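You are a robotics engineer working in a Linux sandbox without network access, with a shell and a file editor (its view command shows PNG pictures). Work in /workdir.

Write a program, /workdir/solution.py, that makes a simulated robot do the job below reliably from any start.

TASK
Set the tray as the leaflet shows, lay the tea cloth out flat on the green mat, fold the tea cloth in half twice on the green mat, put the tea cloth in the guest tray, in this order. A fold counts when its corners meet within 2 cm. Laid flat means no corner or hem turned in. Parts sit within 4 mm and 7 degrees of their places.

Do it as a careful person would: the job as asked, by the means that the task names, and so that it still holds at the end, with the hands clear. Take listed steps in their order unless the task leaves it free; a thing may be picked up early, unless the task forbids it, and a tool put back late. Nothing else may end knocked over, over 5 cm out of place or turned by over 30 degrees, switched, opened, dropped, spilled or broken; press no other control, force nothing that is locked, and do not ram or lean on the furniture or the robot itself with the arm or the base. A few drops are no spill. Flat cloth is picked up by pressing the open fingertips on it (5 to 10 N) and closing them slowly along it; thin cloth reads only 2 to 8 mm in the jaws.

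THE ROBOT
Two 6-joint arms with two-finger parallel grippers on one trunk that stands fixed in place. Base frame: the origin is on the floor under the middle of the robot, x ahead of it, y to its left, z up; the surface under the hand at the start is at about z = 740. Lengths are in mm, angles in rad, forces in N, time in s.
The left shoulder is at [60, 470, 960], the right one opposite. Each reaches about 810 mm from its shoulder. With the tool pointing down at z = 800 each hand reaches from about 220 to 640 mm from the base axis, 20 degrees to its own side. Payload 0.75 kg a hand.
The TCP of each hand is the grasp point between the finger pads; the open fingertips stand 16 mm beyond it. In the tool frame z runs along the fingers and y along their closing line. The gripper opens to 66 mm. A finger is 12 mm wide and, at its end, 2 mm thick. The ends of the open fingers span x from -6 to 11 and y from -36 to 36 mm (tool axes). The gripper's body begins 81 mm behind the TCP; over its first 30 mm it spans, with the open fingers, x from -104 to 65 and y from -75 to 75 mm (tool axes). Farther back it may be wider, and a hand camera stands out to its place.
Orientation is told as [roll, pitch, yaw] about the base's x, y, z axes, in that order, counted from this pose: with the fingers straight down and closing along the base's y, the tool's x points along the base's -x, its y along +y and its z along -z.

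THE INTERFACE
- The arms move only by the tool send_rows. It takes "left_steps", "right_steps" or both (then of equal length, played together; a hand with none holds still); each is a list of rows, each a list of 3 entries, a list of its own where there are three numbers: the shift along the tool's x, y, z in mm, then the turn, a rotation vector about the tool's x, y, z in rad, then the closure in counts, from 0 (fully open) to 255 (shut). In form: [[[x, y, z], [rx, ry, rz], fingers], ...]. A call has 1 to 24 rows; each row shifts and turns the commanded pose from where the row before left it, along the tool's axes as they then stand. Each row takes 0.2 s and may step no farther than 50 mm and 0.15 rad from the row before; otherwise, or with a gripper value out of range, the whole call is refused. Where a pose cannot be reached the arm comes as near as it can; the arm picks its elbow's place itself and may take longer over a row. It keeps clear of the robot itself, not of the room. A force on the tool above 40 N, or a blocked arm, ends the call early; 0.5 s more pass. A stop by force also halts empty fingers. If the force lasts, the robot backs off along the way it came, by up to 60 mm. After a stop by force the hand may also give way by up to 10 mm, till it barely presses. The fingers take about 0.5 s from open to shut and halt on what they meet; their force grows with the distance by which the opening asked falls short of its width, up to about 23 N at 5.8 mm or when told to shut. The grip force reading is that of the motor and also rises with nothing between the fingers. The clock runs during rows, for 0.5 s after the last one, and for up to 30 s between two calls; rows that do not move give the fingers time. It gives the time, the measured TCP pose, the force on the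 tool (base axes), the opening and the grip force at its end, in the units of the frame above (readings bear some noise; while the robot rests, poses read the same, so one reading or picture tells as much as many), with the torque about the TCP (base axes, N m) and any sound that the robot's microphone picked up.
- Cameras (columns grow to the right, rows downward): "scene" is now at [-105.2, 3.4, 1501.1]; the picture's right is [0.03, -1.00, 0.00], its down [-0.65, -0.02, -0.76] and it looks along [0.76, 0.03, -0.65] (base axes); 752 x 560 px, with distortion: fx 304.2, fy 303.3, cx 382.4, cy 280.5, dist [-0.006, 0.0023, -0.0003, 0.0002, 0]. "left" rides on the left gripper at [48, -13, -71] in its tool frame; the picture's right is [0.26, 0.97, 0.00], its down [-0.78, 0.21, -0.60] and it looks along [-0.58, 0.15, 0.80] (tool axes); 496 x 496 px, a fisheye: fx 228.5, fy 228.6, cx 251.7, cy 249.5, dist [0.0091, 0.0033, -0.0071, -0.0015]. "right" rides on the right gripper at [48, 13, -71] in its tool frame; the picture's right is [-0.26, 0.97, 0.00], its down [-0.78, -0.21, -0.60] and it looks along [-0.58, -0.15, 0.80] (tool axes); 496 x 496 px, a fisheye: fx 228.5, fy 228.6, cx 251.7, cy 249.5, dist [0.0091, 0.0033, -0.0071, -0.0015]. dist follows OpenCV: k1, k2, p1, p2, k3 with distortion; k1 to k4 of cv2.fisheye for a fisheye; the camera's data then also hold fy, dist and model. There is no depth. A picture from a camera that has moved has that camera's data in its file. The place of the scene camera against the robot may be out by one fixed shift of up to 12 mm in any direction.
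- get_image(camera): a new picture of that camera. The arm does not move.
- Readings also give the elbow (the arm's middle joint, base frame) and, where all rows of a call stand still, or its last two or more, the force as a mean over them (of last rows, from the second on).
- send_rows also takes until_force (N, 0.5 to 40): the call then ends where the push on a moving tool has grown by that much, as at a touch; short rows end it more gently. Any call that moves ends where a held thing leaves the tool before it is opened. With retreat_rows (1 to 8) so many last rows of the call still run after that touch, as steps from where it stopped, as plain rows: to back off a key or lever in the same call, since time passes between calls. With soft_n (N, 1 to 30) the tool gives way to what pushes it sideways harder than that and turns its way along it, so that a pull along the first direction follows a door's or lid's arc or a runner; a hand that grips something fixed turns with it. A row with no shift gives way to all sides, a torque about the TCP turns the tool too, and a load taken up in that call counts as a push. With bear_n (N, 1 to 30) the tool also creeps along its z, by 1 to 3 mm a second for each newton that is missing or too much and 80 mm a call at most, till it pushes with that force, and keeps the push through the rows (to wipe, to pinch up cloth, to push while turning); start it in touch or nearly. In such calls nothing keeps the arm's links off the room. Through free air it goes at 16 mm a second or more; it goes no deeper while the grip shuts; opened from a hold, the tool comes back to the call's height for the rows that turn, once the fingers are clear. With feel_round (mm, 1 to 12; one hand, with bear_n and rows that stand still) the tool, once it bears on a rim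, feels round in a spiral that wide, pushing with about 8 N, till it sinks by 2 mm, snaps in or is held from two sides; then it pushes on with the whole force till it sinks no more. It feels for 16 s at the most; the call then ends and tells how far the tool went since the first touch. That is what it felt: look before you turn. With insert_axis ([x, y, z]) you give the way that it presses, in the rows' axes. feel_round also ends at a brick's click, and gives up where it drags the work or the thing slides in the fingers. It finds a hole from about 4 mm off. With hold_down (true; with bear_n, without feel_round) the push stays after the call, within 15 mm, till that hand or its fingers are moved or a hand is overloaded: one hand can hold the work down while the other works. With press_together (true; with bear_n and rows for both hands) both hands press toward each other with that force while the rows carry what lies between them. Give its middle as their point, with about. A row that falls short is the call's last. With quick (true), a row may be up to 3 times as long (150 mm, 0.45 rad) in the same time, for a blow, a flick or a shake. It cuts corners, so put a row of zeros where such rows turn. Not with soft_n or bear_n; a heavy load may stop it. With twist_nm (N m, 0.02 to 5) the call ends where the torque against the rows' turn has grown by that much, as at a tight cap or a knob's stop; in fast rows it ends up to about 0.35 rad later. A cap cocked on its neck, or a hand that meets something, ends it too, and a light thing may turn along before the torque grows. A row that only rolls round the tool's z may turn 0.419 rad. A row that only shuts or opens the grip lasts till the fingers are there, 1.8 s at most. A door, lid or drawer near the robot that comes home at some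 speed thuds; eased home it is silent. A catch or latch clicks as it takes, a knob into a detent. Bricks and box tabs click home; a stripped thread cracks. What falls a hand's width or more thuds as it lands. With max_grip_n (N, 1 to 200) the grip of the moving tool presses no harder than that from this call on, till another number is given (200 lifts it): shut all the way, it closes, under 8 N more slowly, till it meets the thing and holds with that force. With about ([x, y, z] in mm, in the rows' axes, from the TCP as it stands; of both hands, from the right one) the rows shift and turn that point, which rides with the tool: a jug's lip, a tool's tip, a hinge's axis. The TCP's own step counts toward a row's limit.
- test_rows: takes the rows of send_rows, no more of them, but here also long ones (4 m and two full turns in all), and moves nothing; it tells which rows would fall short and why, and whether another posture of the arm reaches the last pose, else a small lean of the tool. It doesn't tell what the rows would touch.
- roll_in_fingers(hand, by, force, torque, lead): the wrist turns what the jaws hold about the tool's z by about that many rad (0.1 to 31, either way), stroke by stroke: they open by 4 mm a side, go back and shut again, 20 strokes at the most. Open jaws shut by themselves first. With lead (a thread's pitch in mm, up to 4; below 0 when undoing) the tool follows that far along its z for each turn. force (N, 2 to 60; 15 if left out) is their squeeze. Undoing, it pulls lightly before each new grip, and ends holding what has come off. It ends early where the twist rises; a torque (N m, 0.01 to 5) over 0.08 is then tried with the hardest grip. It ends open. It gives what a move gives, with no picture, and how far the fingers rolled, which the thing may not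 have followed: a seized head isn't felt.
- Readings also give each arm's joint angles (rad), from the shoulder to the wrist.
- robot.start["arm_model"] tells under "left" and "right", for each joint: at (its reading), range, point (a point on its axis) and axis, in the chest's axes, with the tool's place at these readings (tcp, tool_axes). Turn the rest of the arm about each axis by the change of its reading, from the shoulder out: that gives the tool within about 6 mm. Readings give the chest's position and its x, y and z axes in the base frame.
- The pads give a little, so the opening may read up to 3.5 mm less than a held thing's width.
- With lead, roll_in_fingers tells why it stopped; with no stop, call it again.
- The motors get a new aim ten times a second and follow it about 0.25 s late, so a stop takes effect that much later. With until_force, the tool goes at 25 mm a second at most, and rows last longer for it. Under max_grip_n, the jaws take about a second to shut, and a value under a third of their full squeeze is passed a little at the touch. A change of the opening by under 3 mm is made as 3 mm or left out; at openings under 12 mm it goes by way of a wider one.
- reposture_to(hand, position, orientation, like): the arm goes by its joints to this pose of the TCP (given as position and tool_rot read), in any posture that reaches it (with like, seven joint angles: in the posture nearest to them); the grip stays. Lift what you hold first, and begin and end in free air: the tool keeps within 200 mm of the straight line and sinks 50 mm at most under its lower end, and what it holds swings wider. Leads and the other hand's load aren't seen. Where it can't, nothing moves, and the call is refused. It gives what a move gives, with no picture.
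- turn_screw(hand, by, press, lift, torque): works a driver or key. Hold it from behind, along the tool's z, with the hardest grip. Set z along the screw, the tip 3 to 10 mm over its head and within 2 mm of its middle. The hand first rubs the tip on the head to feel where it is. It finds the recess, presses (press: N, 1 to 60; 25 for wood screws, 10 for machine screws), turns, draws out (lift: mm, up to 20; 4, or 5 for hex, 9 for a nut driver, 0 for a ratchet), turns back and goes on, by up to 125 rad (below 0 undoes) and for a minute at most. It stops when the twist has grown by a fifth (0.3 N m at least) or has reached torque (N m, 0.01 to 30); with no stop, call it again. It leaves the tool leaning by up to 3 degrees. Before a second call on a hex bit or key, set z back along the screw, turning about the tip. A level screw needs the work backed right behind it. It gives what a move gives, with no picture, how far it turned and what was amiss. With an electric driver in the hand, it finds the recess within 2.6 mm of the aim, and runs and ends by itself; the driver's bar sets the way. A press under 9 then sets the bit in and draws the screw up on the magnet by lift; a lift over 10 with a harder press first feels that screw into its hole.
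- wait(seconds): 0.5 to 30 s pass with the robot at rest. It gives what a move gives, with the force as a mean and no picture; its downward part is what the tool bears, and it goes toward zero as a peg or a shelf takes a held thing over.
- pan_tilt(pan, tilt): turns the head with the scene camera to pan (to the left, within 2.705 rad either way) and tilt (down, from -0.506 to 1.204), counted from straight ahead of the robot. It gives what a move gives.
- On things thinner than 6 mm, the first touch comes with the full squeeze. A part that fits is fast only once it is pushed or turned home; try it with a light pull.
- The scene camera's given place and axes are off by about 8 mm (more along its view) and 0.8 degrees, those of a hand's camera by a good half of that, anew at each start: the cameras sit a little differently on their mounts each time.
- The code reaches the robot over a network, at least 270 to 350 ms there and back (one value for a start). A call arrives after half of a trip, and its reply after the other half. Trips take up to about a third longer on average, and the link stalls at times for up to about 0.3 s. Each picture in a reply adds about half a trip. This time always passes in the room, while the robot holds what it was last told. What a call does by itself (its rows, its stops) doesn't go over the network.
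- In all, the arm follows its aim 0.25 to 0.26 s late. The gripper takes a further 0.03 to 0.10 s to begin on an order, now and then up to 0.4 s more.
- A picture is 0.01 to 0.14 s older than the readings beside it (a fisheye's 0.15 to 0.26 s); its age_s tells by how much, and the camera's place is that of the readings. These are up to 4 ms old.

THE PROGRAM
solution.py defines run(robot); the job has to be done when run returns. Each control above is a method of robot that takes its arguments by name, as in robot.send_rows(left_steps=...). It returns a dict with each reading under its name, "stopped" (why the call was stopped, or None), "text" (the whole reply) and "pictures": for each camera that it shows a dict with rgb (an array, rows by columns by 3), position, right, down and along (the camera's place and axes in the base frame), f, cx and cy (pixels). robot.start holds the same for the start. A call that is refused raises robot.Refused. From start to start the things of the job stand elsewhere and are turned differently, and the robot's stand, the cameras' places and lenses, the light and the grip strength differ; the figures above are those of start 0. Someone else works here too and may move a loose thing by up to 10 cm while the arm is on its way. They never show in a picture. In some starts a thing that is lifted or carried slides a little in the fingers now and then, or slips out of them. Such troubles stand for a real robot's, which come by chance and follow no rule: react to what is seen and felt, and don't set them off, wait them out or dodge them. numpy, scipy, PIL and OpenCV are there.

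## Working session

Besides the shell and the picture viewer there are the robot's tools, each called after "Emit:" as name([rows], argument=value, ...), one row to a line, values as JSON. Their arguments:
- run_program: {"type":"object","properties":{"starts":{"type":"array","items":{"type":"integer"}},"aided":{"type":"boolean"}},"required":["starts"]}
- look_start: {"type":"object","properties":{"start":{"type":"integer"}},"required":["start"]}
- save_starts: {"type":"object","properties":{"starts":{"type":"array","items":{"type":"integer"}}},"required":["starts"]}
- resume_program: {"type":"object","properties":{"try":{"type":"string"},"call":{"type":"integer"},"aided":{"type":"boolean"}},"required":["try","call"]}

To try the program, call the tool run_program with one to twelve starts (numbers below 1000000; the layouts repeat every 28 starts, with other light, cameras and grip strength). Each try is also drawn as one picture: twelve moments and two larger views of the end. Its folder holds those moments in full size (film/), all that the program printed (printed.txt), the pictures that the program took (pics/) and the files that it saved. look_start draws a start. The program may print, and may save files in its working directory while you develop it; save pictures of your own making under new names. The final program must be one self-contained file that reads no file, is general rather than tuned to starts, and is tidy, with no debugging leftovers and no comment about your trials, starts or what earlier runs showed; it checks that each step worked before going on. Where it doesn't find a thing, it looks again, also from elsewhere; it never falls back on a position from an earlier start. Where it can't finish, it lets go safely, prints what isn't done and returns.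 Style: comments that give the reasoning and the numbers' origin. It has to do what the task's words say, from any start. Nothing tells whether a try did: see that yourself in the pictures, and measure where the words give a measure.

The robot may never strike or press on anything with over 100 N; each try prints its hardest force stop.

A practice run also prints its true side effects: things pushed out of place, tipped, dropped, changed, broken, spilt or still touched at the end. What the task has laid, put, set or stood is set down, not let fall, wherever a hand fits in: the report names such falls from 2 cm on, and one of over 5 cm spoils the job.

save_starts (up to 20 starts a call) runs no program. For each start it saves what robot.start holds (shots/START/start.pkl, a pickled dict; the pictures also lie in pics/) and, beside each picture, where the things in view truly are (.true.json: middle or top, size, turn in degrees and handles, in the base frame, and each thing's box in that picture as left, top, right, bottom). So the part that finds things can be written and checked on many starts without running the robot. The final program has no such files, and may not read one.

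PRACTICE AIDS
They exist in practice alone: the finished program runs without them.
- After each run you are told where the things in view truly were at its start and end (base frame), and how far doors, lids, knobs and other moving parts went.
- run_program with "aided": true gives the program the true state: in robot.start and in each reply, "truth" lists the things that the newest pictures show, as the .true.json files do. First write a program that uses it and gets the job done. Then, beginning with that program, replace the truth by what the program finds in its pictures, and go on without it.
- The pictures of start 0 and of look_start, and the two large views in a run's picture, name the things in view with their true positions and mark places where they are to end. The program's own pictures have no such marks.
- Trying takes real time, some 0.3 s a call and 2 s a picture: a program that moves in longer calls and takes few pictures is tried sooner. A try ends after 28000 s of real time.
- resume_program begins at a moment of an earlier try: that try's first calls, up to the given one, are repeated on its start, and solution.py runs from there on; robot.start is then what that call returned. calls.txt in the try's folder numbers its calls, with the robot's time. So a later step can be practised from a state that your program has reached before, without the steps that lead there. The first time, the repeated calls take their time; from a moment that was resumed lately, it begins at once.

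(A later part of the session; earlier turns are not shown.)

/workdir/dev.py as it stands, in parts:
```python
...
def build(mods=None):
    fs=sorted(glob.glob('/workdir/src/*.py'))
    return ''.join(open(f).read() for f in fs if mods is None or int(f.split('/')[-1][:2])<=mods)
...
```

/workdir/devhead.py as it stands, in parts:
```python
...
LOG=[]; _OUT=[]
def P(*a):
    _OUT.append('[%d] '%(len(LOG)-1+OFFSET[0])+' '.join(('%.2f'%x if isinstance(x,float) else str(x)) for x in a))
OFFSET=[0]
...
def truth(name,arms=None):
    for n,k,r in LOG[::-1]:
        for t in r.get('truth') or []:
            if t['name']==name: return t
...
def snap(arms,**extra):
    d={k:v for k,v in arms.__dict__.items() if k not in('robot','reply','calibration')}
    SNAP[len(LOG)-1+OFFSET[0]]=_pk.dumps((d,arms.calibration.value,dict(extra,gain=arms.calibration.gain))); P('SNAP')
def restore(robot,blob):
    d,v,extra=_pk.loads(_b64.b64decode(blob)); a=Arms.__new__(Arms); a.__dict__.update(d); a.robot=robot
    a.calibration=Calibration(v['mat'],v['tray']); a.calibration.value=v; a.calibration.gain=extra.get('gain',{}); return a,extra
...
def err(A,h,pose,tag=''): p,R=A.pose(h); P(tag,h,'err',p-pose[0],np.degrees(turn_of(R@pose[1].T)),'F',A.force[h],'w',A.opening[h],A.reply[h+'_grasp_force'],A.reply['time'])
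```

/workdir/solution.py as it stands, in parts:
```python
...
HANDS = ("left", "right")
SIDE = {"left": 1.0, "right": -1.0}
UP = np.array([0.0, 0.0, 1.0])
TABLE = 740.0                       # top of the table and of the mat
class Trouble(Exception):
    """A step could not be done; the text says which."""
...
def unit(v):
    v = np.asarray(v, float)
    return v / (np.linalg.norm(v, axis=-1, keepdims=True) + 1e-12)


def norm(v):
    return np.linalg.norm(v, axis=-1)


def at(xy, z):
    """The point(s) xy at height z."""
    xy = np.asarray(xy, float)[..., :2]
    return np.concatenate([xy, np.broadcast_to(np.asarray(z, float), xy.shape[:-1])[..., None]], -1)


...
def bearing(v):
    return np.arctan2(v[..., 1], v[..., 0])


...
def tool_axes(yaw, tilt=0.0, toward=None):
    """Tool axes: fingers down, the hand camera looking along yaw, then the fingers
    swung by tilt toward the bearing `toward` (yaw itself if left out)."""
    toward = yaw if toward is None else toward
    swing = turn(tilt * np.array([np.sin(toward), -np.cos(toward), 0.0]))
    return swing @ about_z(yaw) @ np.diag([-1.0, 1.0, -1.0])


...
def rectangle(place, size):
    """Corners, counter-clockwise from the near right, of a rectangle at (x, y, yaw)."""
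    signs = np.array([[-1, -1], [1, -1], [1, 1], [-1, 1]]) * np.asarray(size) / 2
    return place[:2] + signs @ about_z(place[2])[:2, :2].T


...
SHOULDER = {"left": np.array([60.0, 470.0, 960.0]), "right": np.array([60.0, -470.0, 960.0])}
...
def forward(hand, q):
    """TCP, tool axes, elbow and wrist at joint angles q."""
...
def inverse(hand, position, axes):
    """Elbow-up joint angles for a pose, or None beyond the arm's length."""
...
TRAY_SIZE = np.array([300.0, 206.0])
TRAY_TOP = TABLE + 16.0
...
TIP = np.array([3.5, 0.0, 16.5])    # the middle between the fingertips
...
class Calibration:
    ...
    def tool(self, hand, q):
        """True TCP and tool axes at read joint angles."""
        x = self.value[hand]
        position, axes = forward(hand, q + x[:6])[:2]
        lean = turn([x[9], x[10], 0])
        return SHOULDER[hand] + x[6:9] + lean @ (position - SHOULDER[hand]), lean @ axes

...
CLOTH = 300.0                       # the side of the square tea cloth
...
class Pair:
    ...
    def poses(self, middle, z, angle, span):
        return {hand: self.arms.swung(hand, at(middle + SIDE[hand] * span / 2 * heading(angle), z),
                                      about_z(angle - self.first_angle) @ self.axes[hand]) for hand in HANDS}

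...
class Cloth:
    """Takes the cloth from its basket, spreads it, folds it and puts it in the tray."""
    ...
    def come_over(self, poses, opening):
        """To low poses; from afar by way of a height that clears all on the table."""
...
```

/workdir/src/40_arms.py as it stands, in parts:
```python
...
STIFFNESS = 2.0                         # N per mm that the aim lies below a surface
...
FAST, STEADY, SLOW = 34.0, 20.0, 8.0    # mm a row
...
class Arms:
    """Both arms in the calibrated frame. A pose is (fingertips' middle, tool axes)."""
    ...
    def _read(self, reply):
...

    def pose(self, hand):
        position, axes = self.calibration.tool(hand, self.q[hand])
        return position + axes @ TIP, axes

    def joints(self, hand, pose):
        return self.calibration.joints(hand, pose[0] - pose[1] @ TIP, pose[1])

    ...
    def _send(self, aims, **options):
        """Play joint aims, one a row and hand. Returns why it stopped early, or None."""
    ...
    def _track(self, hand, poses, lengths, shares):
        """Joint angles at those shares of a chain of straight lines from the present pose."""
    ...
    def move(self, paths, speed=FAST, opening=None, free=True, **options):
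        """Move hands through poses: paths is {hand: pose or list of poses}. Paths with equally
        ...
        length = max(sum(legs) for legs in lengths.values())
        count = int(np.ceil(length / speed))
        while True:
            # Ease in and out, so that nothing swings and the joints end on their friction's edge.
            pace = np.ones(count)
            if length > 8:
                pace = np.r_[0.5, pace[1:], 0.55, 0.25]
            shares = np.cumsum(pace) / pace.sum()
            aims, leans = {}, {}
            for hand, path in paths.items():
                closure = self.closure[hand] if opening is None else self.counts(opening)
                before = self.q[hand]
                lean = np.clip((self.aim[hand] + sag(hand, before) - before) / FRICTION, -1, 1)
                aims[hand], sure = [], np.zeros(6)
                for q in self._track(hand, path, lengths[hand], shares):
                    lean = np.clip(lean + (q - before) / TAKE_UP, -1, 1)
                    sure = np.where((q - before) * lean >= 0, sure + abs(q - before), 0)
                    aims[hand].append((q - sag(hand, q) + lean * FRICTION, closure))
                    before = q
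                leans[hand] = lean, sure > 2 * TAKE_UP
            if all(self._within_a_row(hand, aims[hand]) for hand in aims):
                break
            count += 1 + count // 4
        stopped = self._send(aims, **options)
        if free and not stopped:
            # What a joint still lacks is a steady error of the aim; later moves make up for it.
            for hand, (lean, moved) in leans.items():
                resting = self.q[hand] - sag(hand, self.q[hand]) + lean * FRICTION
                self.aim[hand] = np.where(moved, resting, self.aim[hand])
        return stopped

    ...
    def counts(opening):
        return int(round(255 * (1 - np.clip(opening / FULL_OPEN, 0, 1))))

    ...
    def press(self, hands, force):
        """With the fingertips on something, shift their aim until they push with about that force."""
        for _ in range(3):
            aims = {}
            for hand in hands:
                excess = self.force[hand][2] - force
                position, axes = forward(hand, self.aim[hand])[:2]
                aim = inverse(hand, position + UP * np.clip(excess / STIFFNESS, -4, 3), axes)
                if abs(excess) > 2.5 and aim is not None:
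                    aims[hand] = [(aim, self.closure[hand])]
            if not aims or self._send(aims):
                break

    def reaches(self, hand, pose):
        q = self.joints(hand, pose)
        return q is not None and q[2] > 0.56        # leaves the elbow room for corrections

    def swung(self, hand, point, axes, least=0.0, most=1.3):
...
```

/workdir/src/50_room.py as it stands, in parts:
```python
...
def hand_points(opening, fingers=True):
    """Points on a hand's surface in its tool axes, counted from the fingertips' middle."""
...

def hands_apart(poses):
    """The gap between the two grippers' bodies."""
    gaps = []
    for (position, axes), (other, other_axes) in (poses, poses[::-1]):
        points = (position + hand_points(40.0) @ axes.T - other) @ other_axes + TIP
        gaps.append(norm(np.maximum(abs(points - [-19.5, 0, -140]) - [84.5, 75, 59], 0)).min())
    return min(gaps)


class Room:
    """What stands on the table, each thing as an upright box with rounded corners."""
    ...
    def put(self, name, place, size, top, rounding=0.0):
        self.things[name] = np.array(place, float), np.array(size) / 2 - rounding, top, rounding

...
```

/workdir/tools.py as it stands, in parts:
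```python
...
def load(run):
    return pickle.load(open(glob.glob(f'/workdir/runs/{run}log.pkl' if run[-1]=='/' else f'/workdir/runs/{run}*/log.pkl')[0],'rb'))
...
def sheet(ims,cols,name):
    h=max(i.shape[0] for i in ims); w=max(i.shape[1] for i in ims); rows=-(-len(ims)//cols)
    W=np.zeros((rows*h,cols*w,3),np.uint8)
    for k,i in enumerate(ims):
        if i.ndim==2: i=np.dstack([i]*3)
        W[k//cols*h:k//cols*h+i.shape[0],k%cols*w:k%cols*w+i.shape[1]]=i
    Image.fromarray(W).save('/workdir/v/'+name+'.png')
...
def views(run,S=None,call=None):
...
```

View /workdir/v/a.png

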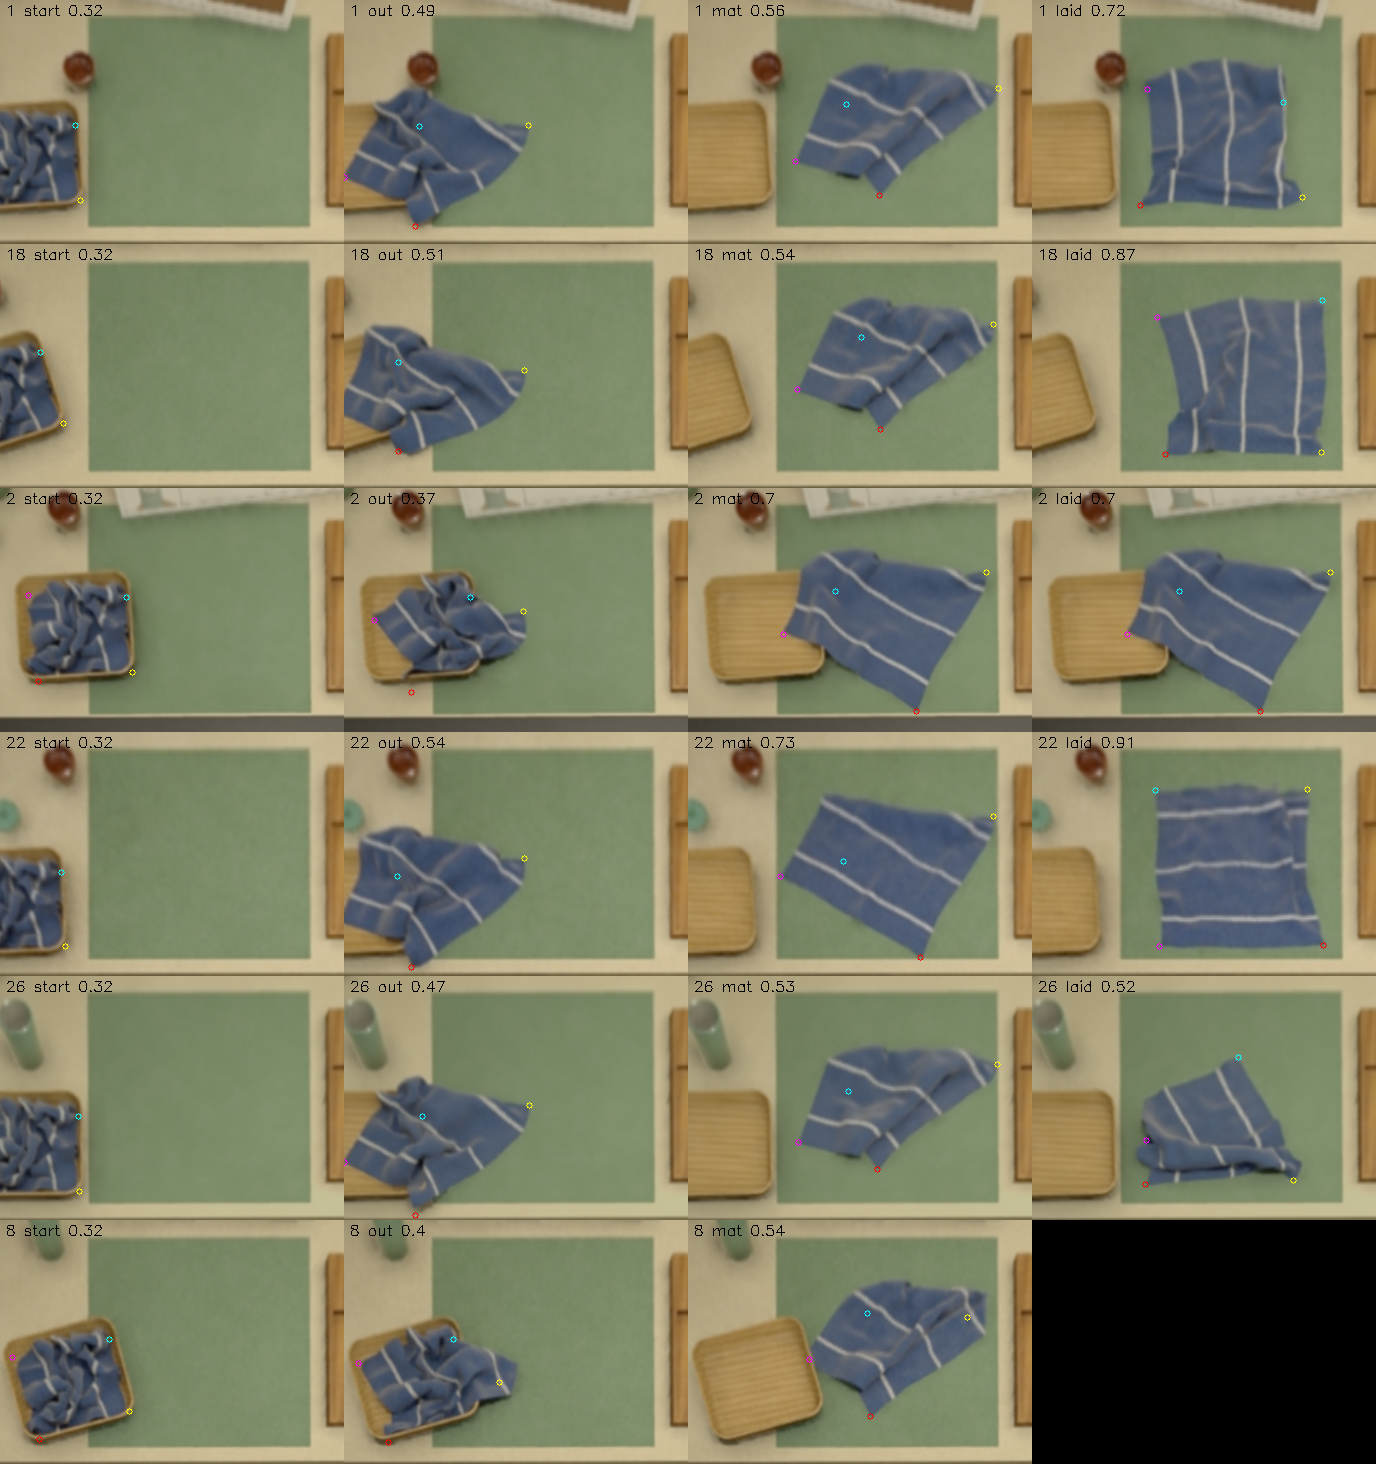

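```bash
cd /workdir && cat > /tmp/h.py <<'E'
from tools import *
ims=[]
for run,idx in (('032_start1/',(81,84,87)),('032_start18/',(77,80,83)),('032_start22/',(76,79,82)),('032_start26/',(78,81,84))):
    L=load(run)
    for i in idx:
        im=L[i][2]['pictures']['scene']['rgb'][60:380,220:560]
        ims.append(cv2.resize((255*(im/255.)**.7).astype(np.uint8),None,fx=1.2,fy=1.2,interpolation=cv2.INTER_CUBIC))
sheet(ims,3,'a')
E
PYTHONPATH=. python3 /tmp/h.py
```

```text
Traceback (most recent call last):
  File "/tmp/h.py", line 1, in <module>
    from tools import *
  File "/workdir/tools.py", line 1, in <module>
    import numpy as np, cv2, pickle, glob, json
ModuleNotFoundError: No module named 'cv2'
```

View /workdir/v/a.png

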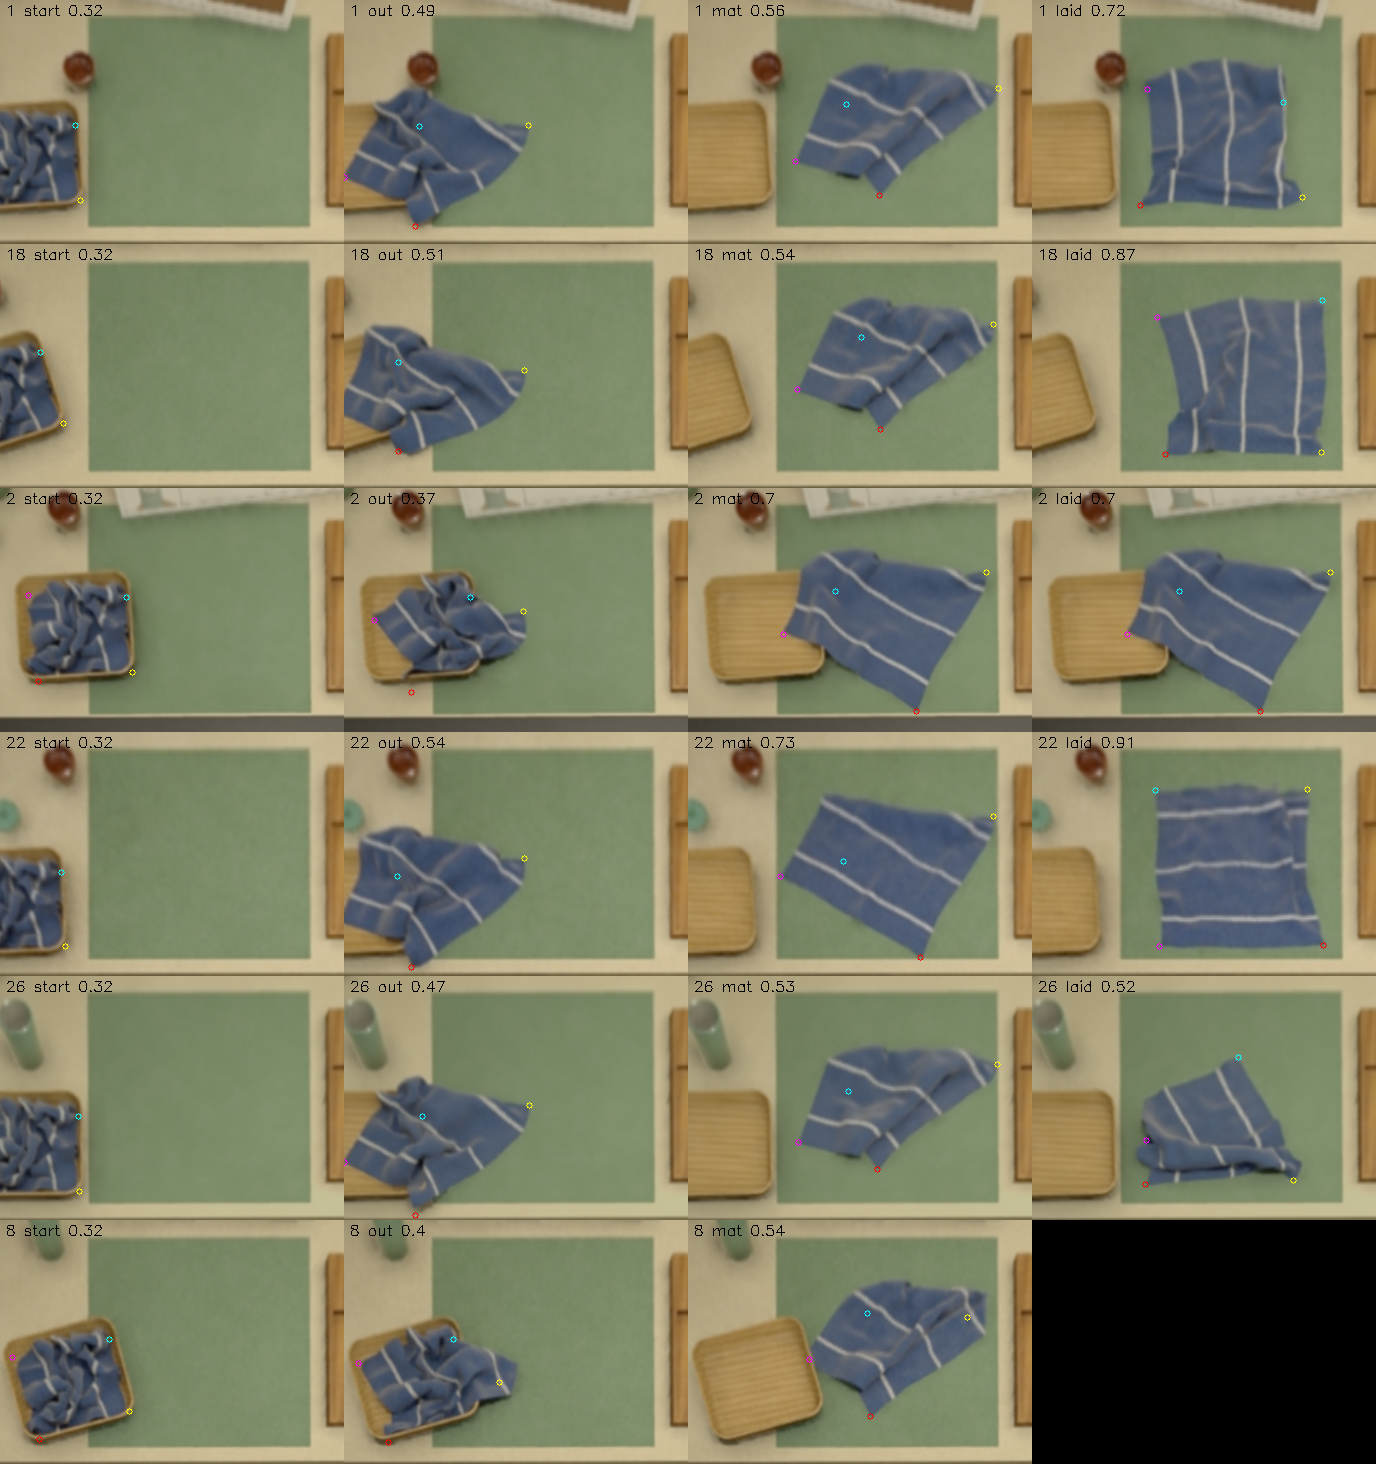

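```bash
cd /workdir && echo $PYTHONPATH && python3 - < /tmp/h.py
```

```text
(no output)
```

View /workdir/v/a.png

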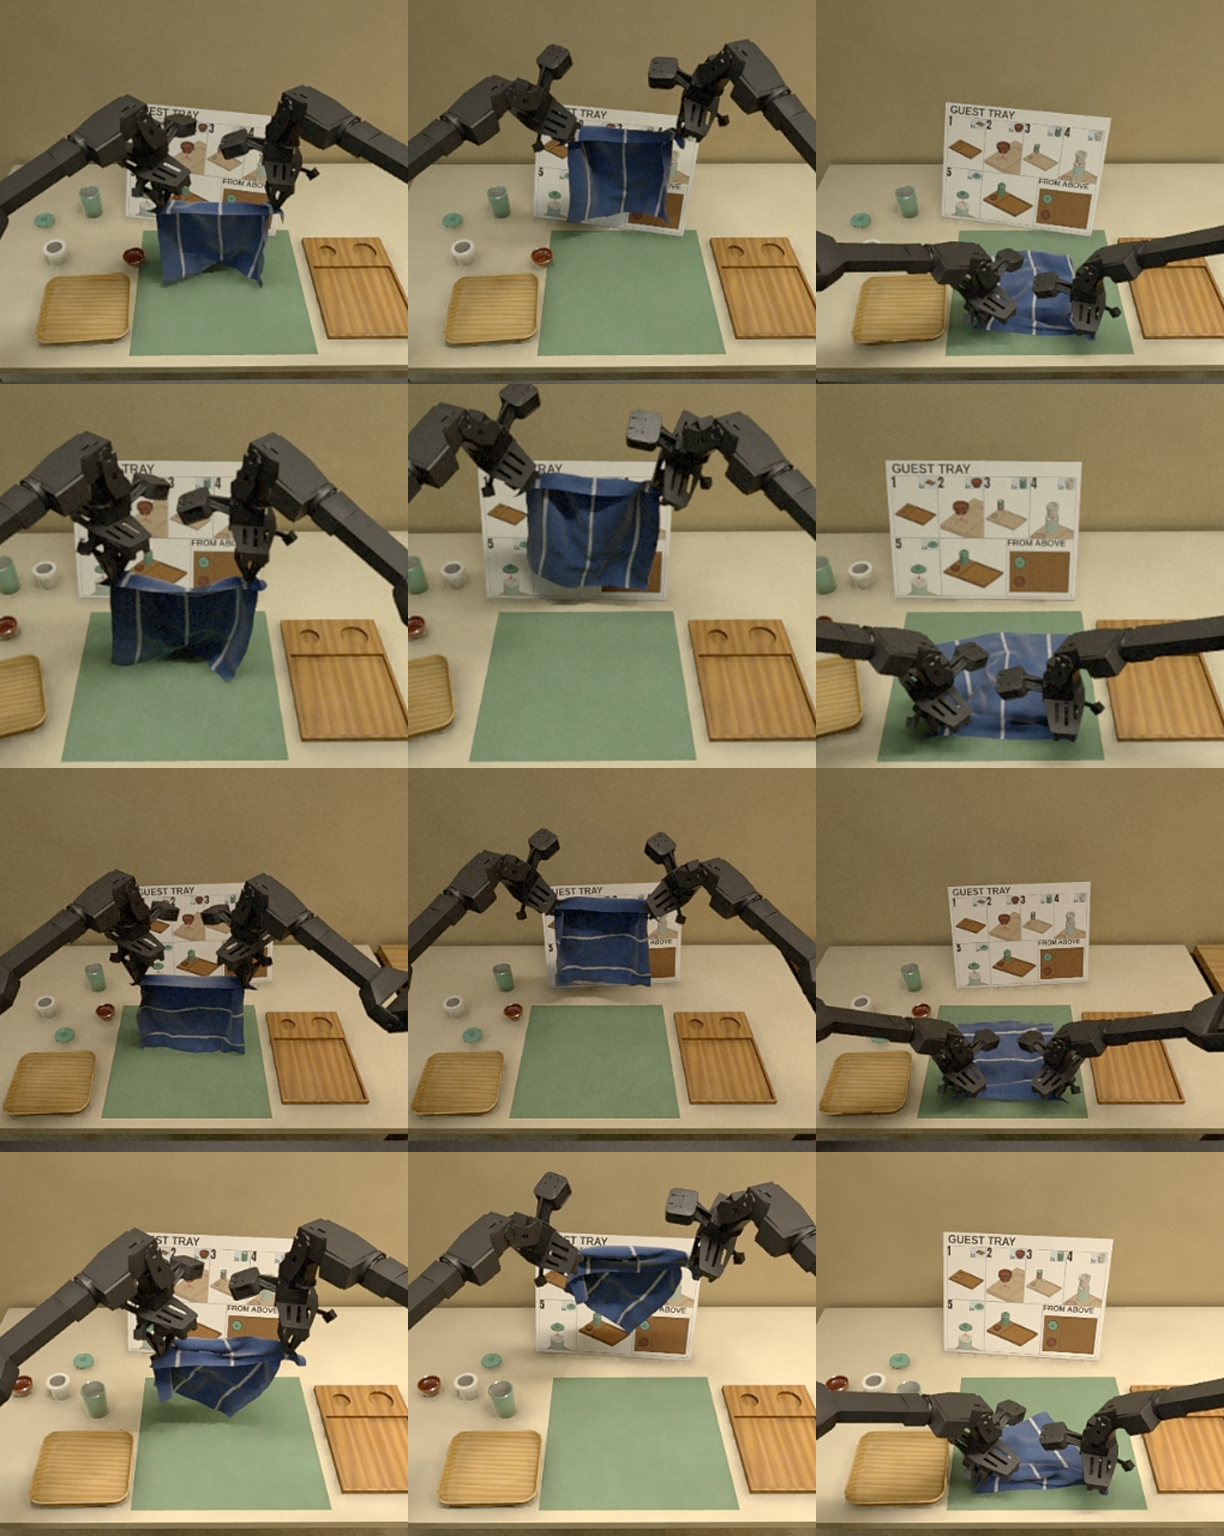

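```bash
cd /workdir && python3 - <<'E'
from tools import *
np.set_printoptions(precision=2,suppress=True,linewidth=200)
L=load('032_start18/'); V,c,S=views('032_start18/')
for i in (63,64,66,67):
    n,k,r=L[i]; print(i,n,{a:len(b) for a,b in k.items() if 'steps' in a})
    if 'left_position' in r:
        for h in('left','right'): print('  ',h,r[h+'_position'],r[h+'_joint angles'],r[h+'_contact_force'],r[h+'_elbow'])
print(L[66][2]['text'][:700])
print(np.array([x[0]+x[1] for x in L[66][1]['left_steps']])[15:])
ims=[L[i][2]['pictures'][L[i][1]['camera']]['rgb'] for i in (68,69)]
sheet(ims,2,'a')
E
cat runs/032_start18/printed.txt | tail -5; ls runs/032_start18
```

```text
63 send_rows {'right_steps': 7}
   left [294.4, 641.9, 1003.9] [-0.644, -0.22, 0.0, 2.0, 0.016, 1.34, -0.583] [0.1, -0.5, -0.4] [54.3, 466.0, 1266.0]
   right [514.4, -131.4, 831.2] [0.618, 0.876, 0.0, 0.951, 0.068, 1.276, -0.475] [2.1, 1.5, -1.8] [279.2, -315.1, 1106.1]
64 send_rows {'left_steps': 21, 'right_steps': 21}
   left [299.0, 642.4, 1000.1] [-0.639, -0.206, 0.0, 2.0, 0.021, 1.323, -0.574] [-0.4, 0.2, -0.5] [58.0, 468.0, 1266.1]
   right [294.5, -640.4, 994.7] [-0.668, -0.197, 0.0, 2.009, 0.059, 1.337, -0.668] [-1.5, 1.7, -1.4] [60.0, -470.1, 1265.9]
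66 send_rows {'left_steps': 23, 'right_steps': 23}
   left [427.0, 52.2, 891.3] [0.848, 0.794, 0.0, 0.901, 0.007, 1.435, 0.831] [3.7, -5.1, -0.6] [228.9, 278.2, 1128.1]
   right [500.2, -111.1, 893.0] [0.665, 0.86, 0.0, 0.771, 0.056, 1.499, -1.384] [4.9, 3.6, 0.6] [270.0, -305.9, 1111.0]
67 send_rows {'left_steps': 1, 'right_steps': 1}
   left [426.4, 52.3, 891.6] [0.85, 0.787, 0.0, 0.913, 0.005, 1.424, 0.834] [3.6, -3.8, -0.3] [228.0, 279.0, 1130.0]
   right [498.7, -111.3, 893.1] [0.667, 0.857, 0.0, 0.778, 0.056, 1.499, -1.384] [5.5, 3.7, -0.9] [268.9, -306.0, 1112.1]
time: 137.1
left_position: [427.0, 52.2, 891.3]
left_tool_rot: [-0.014, -0.005, -0.014]
left_contact_force: [3.7, -5.1, -0.6]
left_ft_torque: [0.04, 0.02, 0.03]
left_grip_width: 65.8
left_grasp_force: 0.1
left_joint angles: [0.848, 0.794, 0.0, 0.901, 0.007, 1.435, 0.831]
left_elbow: [228.9, 278.2, 1128.1]
right_position: [500.2, -111.1, 893.0]
right_tool_rot: [0.0, -0.058, 2.044]
right_contact_force: [4.9, 3.6, 0.6]
right_ft_torque: [-0.01, 0.02, 0.02]
right_grip_width: 66.1
right_grasp_force: 0.0
right_joint angles: [0.665, 0.86, 0.0, 0.771, 0.056, 1.499, -1.384]
right_elbow: [270.0, -305.9, 1111.0]
left joints allow a turn about the tool's z of: [3.84, -2.094]
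right joints allow a turn abo
[[ -6.16 -32.11   5.89   0.     0.     0.  ]
 [ -6.33 -32.02   5.83   0.     0.     0.01]
 [ -6.48 -31.9    5.77   0.     0.     0.01]
 [ -6.62 -31.74   5.71   0.     0.     0.01]
 [ -3.45 -12.95  22.28   0.01  -0.     0.  ]
 [  2.5    3.95  37.43  -0.01   0.01  -0.  ]
 [  0.05   0.58  18.31  -0.    -0.    -0.  ]
 [  0.03   0.26   8.32  -0.    -0.    -0.  ]]
calls.txt
film
film.png
log.pkl
out.txt
pics
printed.txt
snap.pkl
solution.py
```

View /workdir/v/a.png

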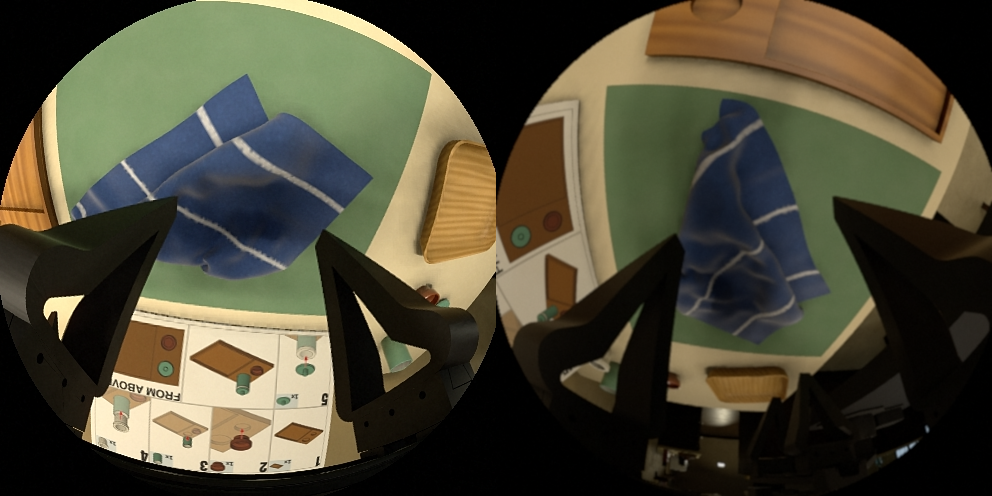

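```bash
cd /workdir && cat > mk.py <<'E'
"mk.py exp.py [run_dir:call ...]: dev build; snapshots are keyed by the robot's time and left position"
import sys,pickle,base64,glob; from dev import build
s=build()+open('devhead.py').read(); B={}
for a in sys.argv[2:]:
    d,c=a.split(':'); c=int(c); sn=pickle.load(open(f'runs/{d}/snap.pkl','rb'))
    B[a]=(c,pickle.loads(sn[c])[0]['q']['left'].tolist(),base64.b64encode(sn[c]))
s+='BLOBS=%r\n'%B
s+=open(sys.argv[1]).read(); compile(s,'s','exec'); open('solution.py','w').write(s)
E
python3 - <<'E'
s=open('/workdir/devhead.py').read()
s+='''
def resume(robot):
    "the snapshot whose left joints are those of robot.start"
    st=robot.start
    if 'left_position' not in st: st=robot.wait(seconds=0.5); OFFSET[1:]=[1]
    a=Arms.__new__(Arms); a.q={}; a.opening={}; a.force={}; a._read(st)
    k=min(BLOBS,key=lambda k:abs(np.array(BLOBS[k][1])-a.q['left']).max()); OFFSET[0]=BLOBS[k][0]; P('RESUME',k)
    A,extra=restore(robot,BLOBS[k][2]); A._read(st); return A,extra
def job(A,extra={}):
    room=Room(); room.put('tray',A.calibration.value['tray'],TRAY_SIZE,TRAY_TOP); room.things.update(extra.get('things',{})); return Cloth(A,room)
def sides_of(c): c=np.array(c,float)[:,:2]; return norm(c-np.roll(c,-1,0)).round().astype(int).tolist()
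def survey(J,tag):
    s=Cloth.survey(J); t=truth('tea cloth'); LOG[-1][1]['survey']=tag
    P('SURVEY',tag,'area %.2f'%(s.area/9e4),t['lies_open'],t['top_z'],np.array(t['own_corners']).astype(int).tolist(),sides_of(t['own_corners'])); snap(J.arms,things=J.room.things); return s
'''
open('/workdir/devhead.py','w').write(s)

s=open('/workdir/src/40_arms.py').read()
s=s.replace('''            aims, leans = {}, {}
            for hand, path in paths.items():
                closure = self.closure[hand] if opening is None else self.counts(opening)
''','''            tracks = {hand: self._track(hand, path, lengths[hand], shares) for hand, path in paths.items()}
            aims, leans = {}, {}
            for hand, track in tracks.items():
                closure = self.closure[hand] if opening is None else self.counts(opening)
''').replace('''                for q in self._track(hand, path, lengths[hand], shares):
''','''                for q in track:
''').replace('''        stopped = self._send(aims, **options)
        if free and not stopped:''','''        gaps = [hands_apart([self.pose(hand, tracks[hand][i] if hand in tracks else None) for hand in HANDS])
                for i in range(len(shares))]
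        if min(gaps) < min(4.0, gaps[0] - 1):
            raise Trouble("the hands would touch each other")
        stopped = self._send(aims, **options)
        if free and not stopped:''').replace('''    def pose(self, hand):
        position, axes = self.calibration.tool(hand, self.q[hand])
''','''    def pose(self, hand, q=None):
        position, axes = self.calibration.tool(hand, self.q[hand] if q is None else q)
''').replace('''        """With the fingertips on something, shift their aim until they push with about that force."""
        for _ in range(3):
            aims = {}
            for hand in hands:
                excess = self.force[hand][2] - force
                position, axes = forward(hand, self.aim[hand])[:2]
                aim = inverse(hand, position + UP * np.clip(excess / STIFFNESS, -4, 3), axes)
                if abs(excess) > 2.5 and aim is not None:
                    aims[hand] = [(aim, self.closure[hand])]
            if not aims or self._send(aims):
                break
''','''        """With the fingertips on something, shift their aim until they push with about that force.
        Returns how far each aim was raised."""
        raised = dict.fromkeys(hands, 0.0)
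        for _ in range(3):
            aims = {}
            for hand in hands:
                step = np.clip((self.force[hand][2] - force) / STIFFNESS, -4, 3)
                position, axes = forward(hand, self.aim[hand])[:2]
                aim = inverse(hand, position + step * UP, axes)
                if abs(step) > 1.2 and aim is not None:
                    aims[hand] = [(aim, self.closure[hand])]
                    raised[hand] += step
            if not aims or self._send(aims):
                break
        return raised
''')
open('/workdir/src/40_arms.py','w').write(s)

s=open('/workdir/src/50_room.py').read()
s=s.replace('''    gaps = []
    for (position, axes), (other, other_axes) in (poses, poses[::-1]):
        points = (position + hand_points(40.0) @ axes.T - other) @ other_axes + TIP
        gaps.append(norm(np.maximum(abs(points - [-19.5, 0, -140]) - [84.5, 75, 59], 0)).min())
    return min(gaps)
''','''    gaps = []
    for (position, axes), (other, other_axes) in (poses, poses[::-1]):
        points = (position + HAND_SURFACE @ axes.T - other) @ other_axes + TIP
        beyond = abs(points - [-19.5, 0, -125]) - [84.5, 75, 44]
        gaps.append((norm(np.maximum(beyond, 0)) + np.minimum(beyond.max(1), 0)).min())
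    return min(gaps)
''').replace('''def hands_apart''','''HAND_SURFACE = hand_points(40.0)


def hands_apart''')
open('/workdir/src/50_room.py','w').write(s)
E
cat > exp/e25.py <<'E'
def stroke(J,ways,force=6.0):
    arms=J.arms; paths={}
    for hand,(a,b) in ways.items():
        yaw=bearing((a+b)/2-SHOULDER[hand][:2])
        for tilt in np.arange(0,0.86,0.04):
            axes=tool_axes(yaw,tilt); path=[(at(xy,TABLE)-axes@np.array([5.0,0,0.9])*min(1,tilt/0.15),axes) for xy in (a,b)]
            if all(arms.reaches(hand,p) and arms.joints(hand,(p[0]+45*UP,axes)) is not None for p in path): break
        paths[hand]=path
    J.come_over({h:(p[0][0]+35*UP,p[0][1]) for h,p in paths.items()},0.0)
    arms.move({h:(p[0][0]-2*UP,p[0][1]) for h,p in paths.items()},SLOW,free=False)
    r=arms.press(paths,force)
    for h in paths: err(arms,h,paths[h][0],'down')
    arms.move({h:[(p[0]+(r[h]-2)*UP,p[1]) for p in path] for h,path in paths.items()},SLOW,free=False)
    for h in paths: err(arms,h,paths[h][1],'slid')
    arms.move({h:(arms.pose(h)[0]+35*UP,arms.pose(h)[1]) for h in paths},14)
@harness
def run(robot):
    A,x=resume(robot); J=job(A,x); s=survey(J,'in')
    for rnd in range(4):
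        box=rectangle(s.place,s.size)
        C=[min(s.corners,key=lambda c:norm(c.tip-b)) for b in box]   # near right, far right, far left, near left
        P([(c.tip.round().tolist(),int(np.degrees(c.angle)),round(c.blunt,1)) for c in C])
        l,r=(C[3],C[1]) if rnd%2==0 else (C[2],C[0])
        u=unit(l.tip-r.tip); lack=CLOTH*2**.5-norm(l.tip-r.tip)+8; P('lack',lack)
        stroke(J,{h:(c.tip+22*c.inward,c.tip+22*c.inward+SIDE[h]*u*lack/2) for h,c in (('left',l),('right',r))})
        s=survey(J,'s%d'%rnd)
E
python3 mk.py exp/e25.py 032_start18:91 032_start22:89; tail -3 runs/032_start18/calls.txt
```

```text
89 185.8 s send_rows
90 190.8 s send_rows
91 191.1 s get_image
```

Emit:
resume_program(try="032_start18", call=91, aided=true)

```text
start 18: the program ran to its end; ended at 272 s after 35 calls; force stops 1, the hardest at 40 N; side effects: none; picture: runs/033_start18/film.png
truly, at the start (base frame, mm): drip bowl middle [587.0, 402.0, 755.0], turned -148.0 degrees; tea mug middle [741.0, 437.0, 777.0], turned -61.0 degrees; tea infuser middle [753.0, 345.0, 764.0], turned 76.0 degrees; mug lid middle [627.0, 505.0, 754.0], turned -81.0 degrees; tea cloth middle [397.0, 379.0, 760.0], its own corners [[301.0, 433.0, 750.0], [359.0, 273.0, 749.0], [487.0, 315.0, 745.0], [446.0, 488.0, 745.0]], 32% lying open; green mat top [465.0, 30.0, 740.0], turned -90.0 degrees; tray top [413.0, -300.0, 746.0], turned -90.0 degrees; bamboo basket middle [399.0, 380.0, 755.0], turned -72.0 degrees
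truly, at the end (base frame, mm): drip bowl middle [587.0, 402.0, 755.0], turned -148.0 degrees; tea mug middle [741.0, 437.0, 777.0], turned -61.0 degrees; tea infuser middle [753.0, 345.0, 764.0], turned 76.0 degrees; mug lid middle [627.0, 505.0, 754.0], turned -81.0 degrees; tea cloth middle [438.0, 2.0, 741.0], its own corners [[275.0, 143.0, 744.0], [297.0, -154.0, 741.0], [591.0, -136.0, 741.0], [572.0, 164.0, 743.0]], 100% lying open; green mat top [465.0, 30.0, 740.0], turned -90.0 degrees; tray top [413.0, -300.0, 746.0], turned -90.0 degrees; bamboo basket middle [395.0, 378.0, 755.0], turned -73.0 degrees; red tin middle [410.0, -970.0, 750.0], turned -90.0 degrees
```

Emit:
resume_program(try="032_start22", call=89, aided=true)

```text
start 22: the program ran to its end; ended at 291 s after 33 calls; force stops 0; side effects: none; picture: runs/034_start22/film.png
truly, at the start (base frame, mm): drip bowl middle [605.0, 271.0, 755.0], turned -81.0 degrees; tea mug middle [740.0, 322.0, 777.0], turned 99.0 degrees; tea infuser middle [618.0, 445.0, 764.0], turned -53.0 degrees; mug lid middle [527.0, 377.0, 754.0], turned 92.0 degrees; tea cloth middle [361.0, 362.0, 760.0], its own corners [[282.0, 439.0, 750.0], [296.0, 270.0, 749.0], [430.0, 276.0, 745.0], [437.0, 454.0, 745.0]], 32% lying open; green mat top [465.0, 30.0, 740.0], turned -90.0 degrees; tray top [413.0, -300.0, 746.0], turned -90.0 degrees; bamboo basket middle [363.0, 362.0, 755.0], turned -88.0 degrees
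truly, at the end (base frame, mm): drip bowl middle [605.0, 271.0, 755.0], turned -81.0 degrees; tea mug middle [740.0, 322.0, 777.0], turned 99.0 degrees; tea infuser middle [618.0, 445.0, 764.0], turned -53.0 degrees; mug lid middle [527.0, 377.0, 754.0], turned 92.0 degrees; tea cloth middle [438.0, 29.0, 742.0], its own corners [[295.0, -129.0, 743.0], [591.0, -112.0, 745.0], [581.0, 176.0, 741.0], [281.0, 168.0, 744.0]], 98% lying open; green mat top [465.0, 30.0, 740.0], turned -90.0 degrees; tray top [413.0, -300.0, 746.0], turned -90.0 degrees; bamboo basket middle [363.0, 360.0, 755.0], turned -88.0 degrees; red tin middle [410.0, -970.0, 750.0], turned -90.0 degrees
```

```bash
cd /workdir && cut -c1-230 runs/033*/out.txt | grep -v SNAP; cut -c1-230 runs/034*/out.txt | grep -v SNAP | grep -v "down\|slid"; python3 surv.py '03[34]' - 1.8
```

```text
[91] RESUME 032_start18:91
[93] SURVEY in area 0.83 0.87 771.00 [[303, 148, 743], [307, -134, 741], [580, -136, 741], [551, 161, 743]] [282, 273, 298, 248]
[93] [([307.0, -134.0], 63, np.float64(9.3)), ([578.0, -133.0], 80, np.float64(6.9)), ([550.0, 162.0], 82, np.float64(4.2)), ([300.0, 147.0], 82, np.float64(4.4))]
[93] lack 37.41
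[98] down left err [-0.5 -0.1  1.2] [-0.2 -0.1  0.6] F [ 3.  -1.9  5.9] w 0.00 20.60 204.00
[98] down right err [ 0.3 -1.1  1.1] [-0.1 -0.1  0.2] F [-4.  -3.1  7.2] w 0.00 18.70 204.00
[99] slid left err [-0.9  0.6  1.6] [0.3 0.1 0.2] F [ 2.1 -2.  -1.5] w 0.00 20.40 205.80
[99] slid right err [-1.   5.   1.3] [ 0.2 -0.4  0.2] F [-5.  -2.6  4.5] w 0.00 18.50 205.80
[102] SURVEY s0 area 0.88 0.91 767.00 [[300, 154, 742], [308, -142, 741], [591, -143, 741], [559, 155, 743]] [296, 283, 300, 259]
[102] [([307.0, -142.0], 63, np.float64(9.3)), ([594.0, -143.0], 84, np.float64(5.6)), ([559.0, 157.0], 82, np.float64(4.4)), ([298.0, 154.0], 76, np.float64(4.8))]
[102] lack 41.77
[106] down left err [1.  0.3 0.9] [ 0.2 -0.4 -0. ] F [-3.9  2.2  3.9] w 0.00 20.20 223.70
[106] down right err [ 3.1 -1.   2.6] [ 0.2 -0.6  0.5] F [0.7 1.9 7.9] w 0.00 17.90 223.70
[107] slid left err [ 1.7 -2.8  1.1] [-0.3 -0.5  0.2] F [-5.8  2.3  2.1] w 0.00 20.50 225.70
[107] slid right err [ 3.6 -1.2  3.2] [-0.1 -0.1  0.4] F [2.1 2.  0.2] w 0.00 18.50 225.70
[110] SURVEY s1 area 0.96 1.00 747.00 [[275, 145, 745], [295, -151, 741], [589, -135, 741], [574, 164, 743]] [297, 294, 299, 300]
[110] [([291.0, -155.0], 80, np.float64(5.6)), ([588.0, -132.0], 80, np.float64(7.4)), ([573.0, 166.0], 82, np.float64(4.3)), ([274.0, 143.0], 84, np.float64(3.1))]
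[110] lack 15.15
[114] down left err [2.3 0.6 1.2] [ 0.2 -0.2  0.2] F [-1.4  1.5  4.8] w 0.00 20.90 243.40
[114] down right err [ 0.6 -0.8  1.2] [-0.1 -0.2  0.1] F [-4.  -2.9  6.9] w 0.00 18.60 243.40
[115] slid left err [ 2.2 -0.4  1.6] [ 0.2 -0.1  0.1] F [ 2.  -2.  -0.9] w 0.00 19.80 245.10
[115] slid right err [-3.5  4.   1.2] [ 0.2 -0.3  0.3] F [-5.7 -2.4  7.1] w 0.00 18.90 245.10
[118] SURVEY s2 area 0.96 1.00 747.00 [[275, 144, 743], [297, -152, 741], [591, -136, 741], [575, 163, 743]] [297, 294, 299, 301]
[118] [([294.0, -156.0], 81, np.float64(5.6)), ([594.0, -135.0], 88, np.float64(4.9)), ([574.0, 164.0], 81, np.float64(4.5)), ([273.0, 144.0], 79, np.float64(4.3))]
[118] lack 6.79
[122] down left err [-1.6  1.2  0.8] [0.1 0.1 0.2] F [ 3.6 -2.5  8.1] w 0.00 20.40 263.30
[122] down right err [ 2.7 -0.3  2.5] [-0.1 -0.4 -0.2] F [-0.6  1.6  8. ] w 0.00 19.20 263.30
[123] slid left err [-3.8  1.2  2.4] [0.2 0.4 0.1] F [-4.9  4.5  0.2] w 0.00 20.00 264.40
[123] slid right err [ 2.8 -0.3  3.2] [-0.  -0.3 -0.1] F [ 1.9  1.9 -0.5] w 0.00 18.90 264.40
[126] SURVEY s3 area 0.96 1.00 747.00 [[275, 143, 744], [297, -154, 741], [591, -136, 741], [572, 164, 743]] [298, 295, 301, 298]
[126] real 92.44
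[89] RESUME 032_start22:89
[91] SURVEY in area 0.88 0.91 764.00 [[299, -137, 743], [579, -108, 741], [577, 165, 741], [296, 157, 743]] [281, 273, 281, 294]
[91] [([300.0, -138.0], 83, np.float64(4.0)), ([577.0, -111.0], 92, np.float64(5.5)), ([578.0, 168.0], 85, np.float64(5.5)), ([298.0, 157.0], 95, np.float64(2.6))]
[91] lack 45.59
[98] SURVEY s0 area 0.97 0.99 748.00 [[293, -129, 744], [588, -115, 744], [578, 174, 741], [281, 169, 742]] [295, 289, 297, 298]
[98] [([293.0, -130.0], 83, np.float64(4.6)), ([592.0, -117.0], 88, np.float64(4.7)), ([579.0, 177.0], 87, np.float64(4.6)), ([281.0, 169.0], 90, np.float64(3.9))]
[98] lack 13.13
[107] SURVEY s1 area 0.97 0.99 748.00 [[291, -129, 743], [588, -115, 744], [580, 176, 741], [282, 169, 742]] [297, 291, 298, 298]
[107] [([294.0, -127.0], 76, np.float64(6.4)), ([594.0, -116.0], 87, np.float64(5.3)), ([581.0, 179.0], 86, np.float64(5.8)), ([281.0, 170.0], 88, np.float64(4.5))]
[107] lack 8.26
[116] SURVEY s2 area 0.97 0.99 748.00 [[294, -130, 743], [591, -112, 744], [580, 176, 741], [280, 168, 745]] [298, 288, 300, 298]
[116] [([292.0, -132.0], 80, np.float64(5.6)), ([593.0, -108.0], 86, np.float64(6.2)), ([582.0, 178.0], 86, np.float64(5.2)), ([282.0, 170.0], 91, np.float64(3.8))]
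[116] lack 8.42
[122] SURVEY s3 area 0.97 0.98 749.00 [[295, -129, 743], [591, -112, 745], [581, 176, 741], [281, 168, 744]] [296, 288, 300, 297]
[122] real 86.53
```

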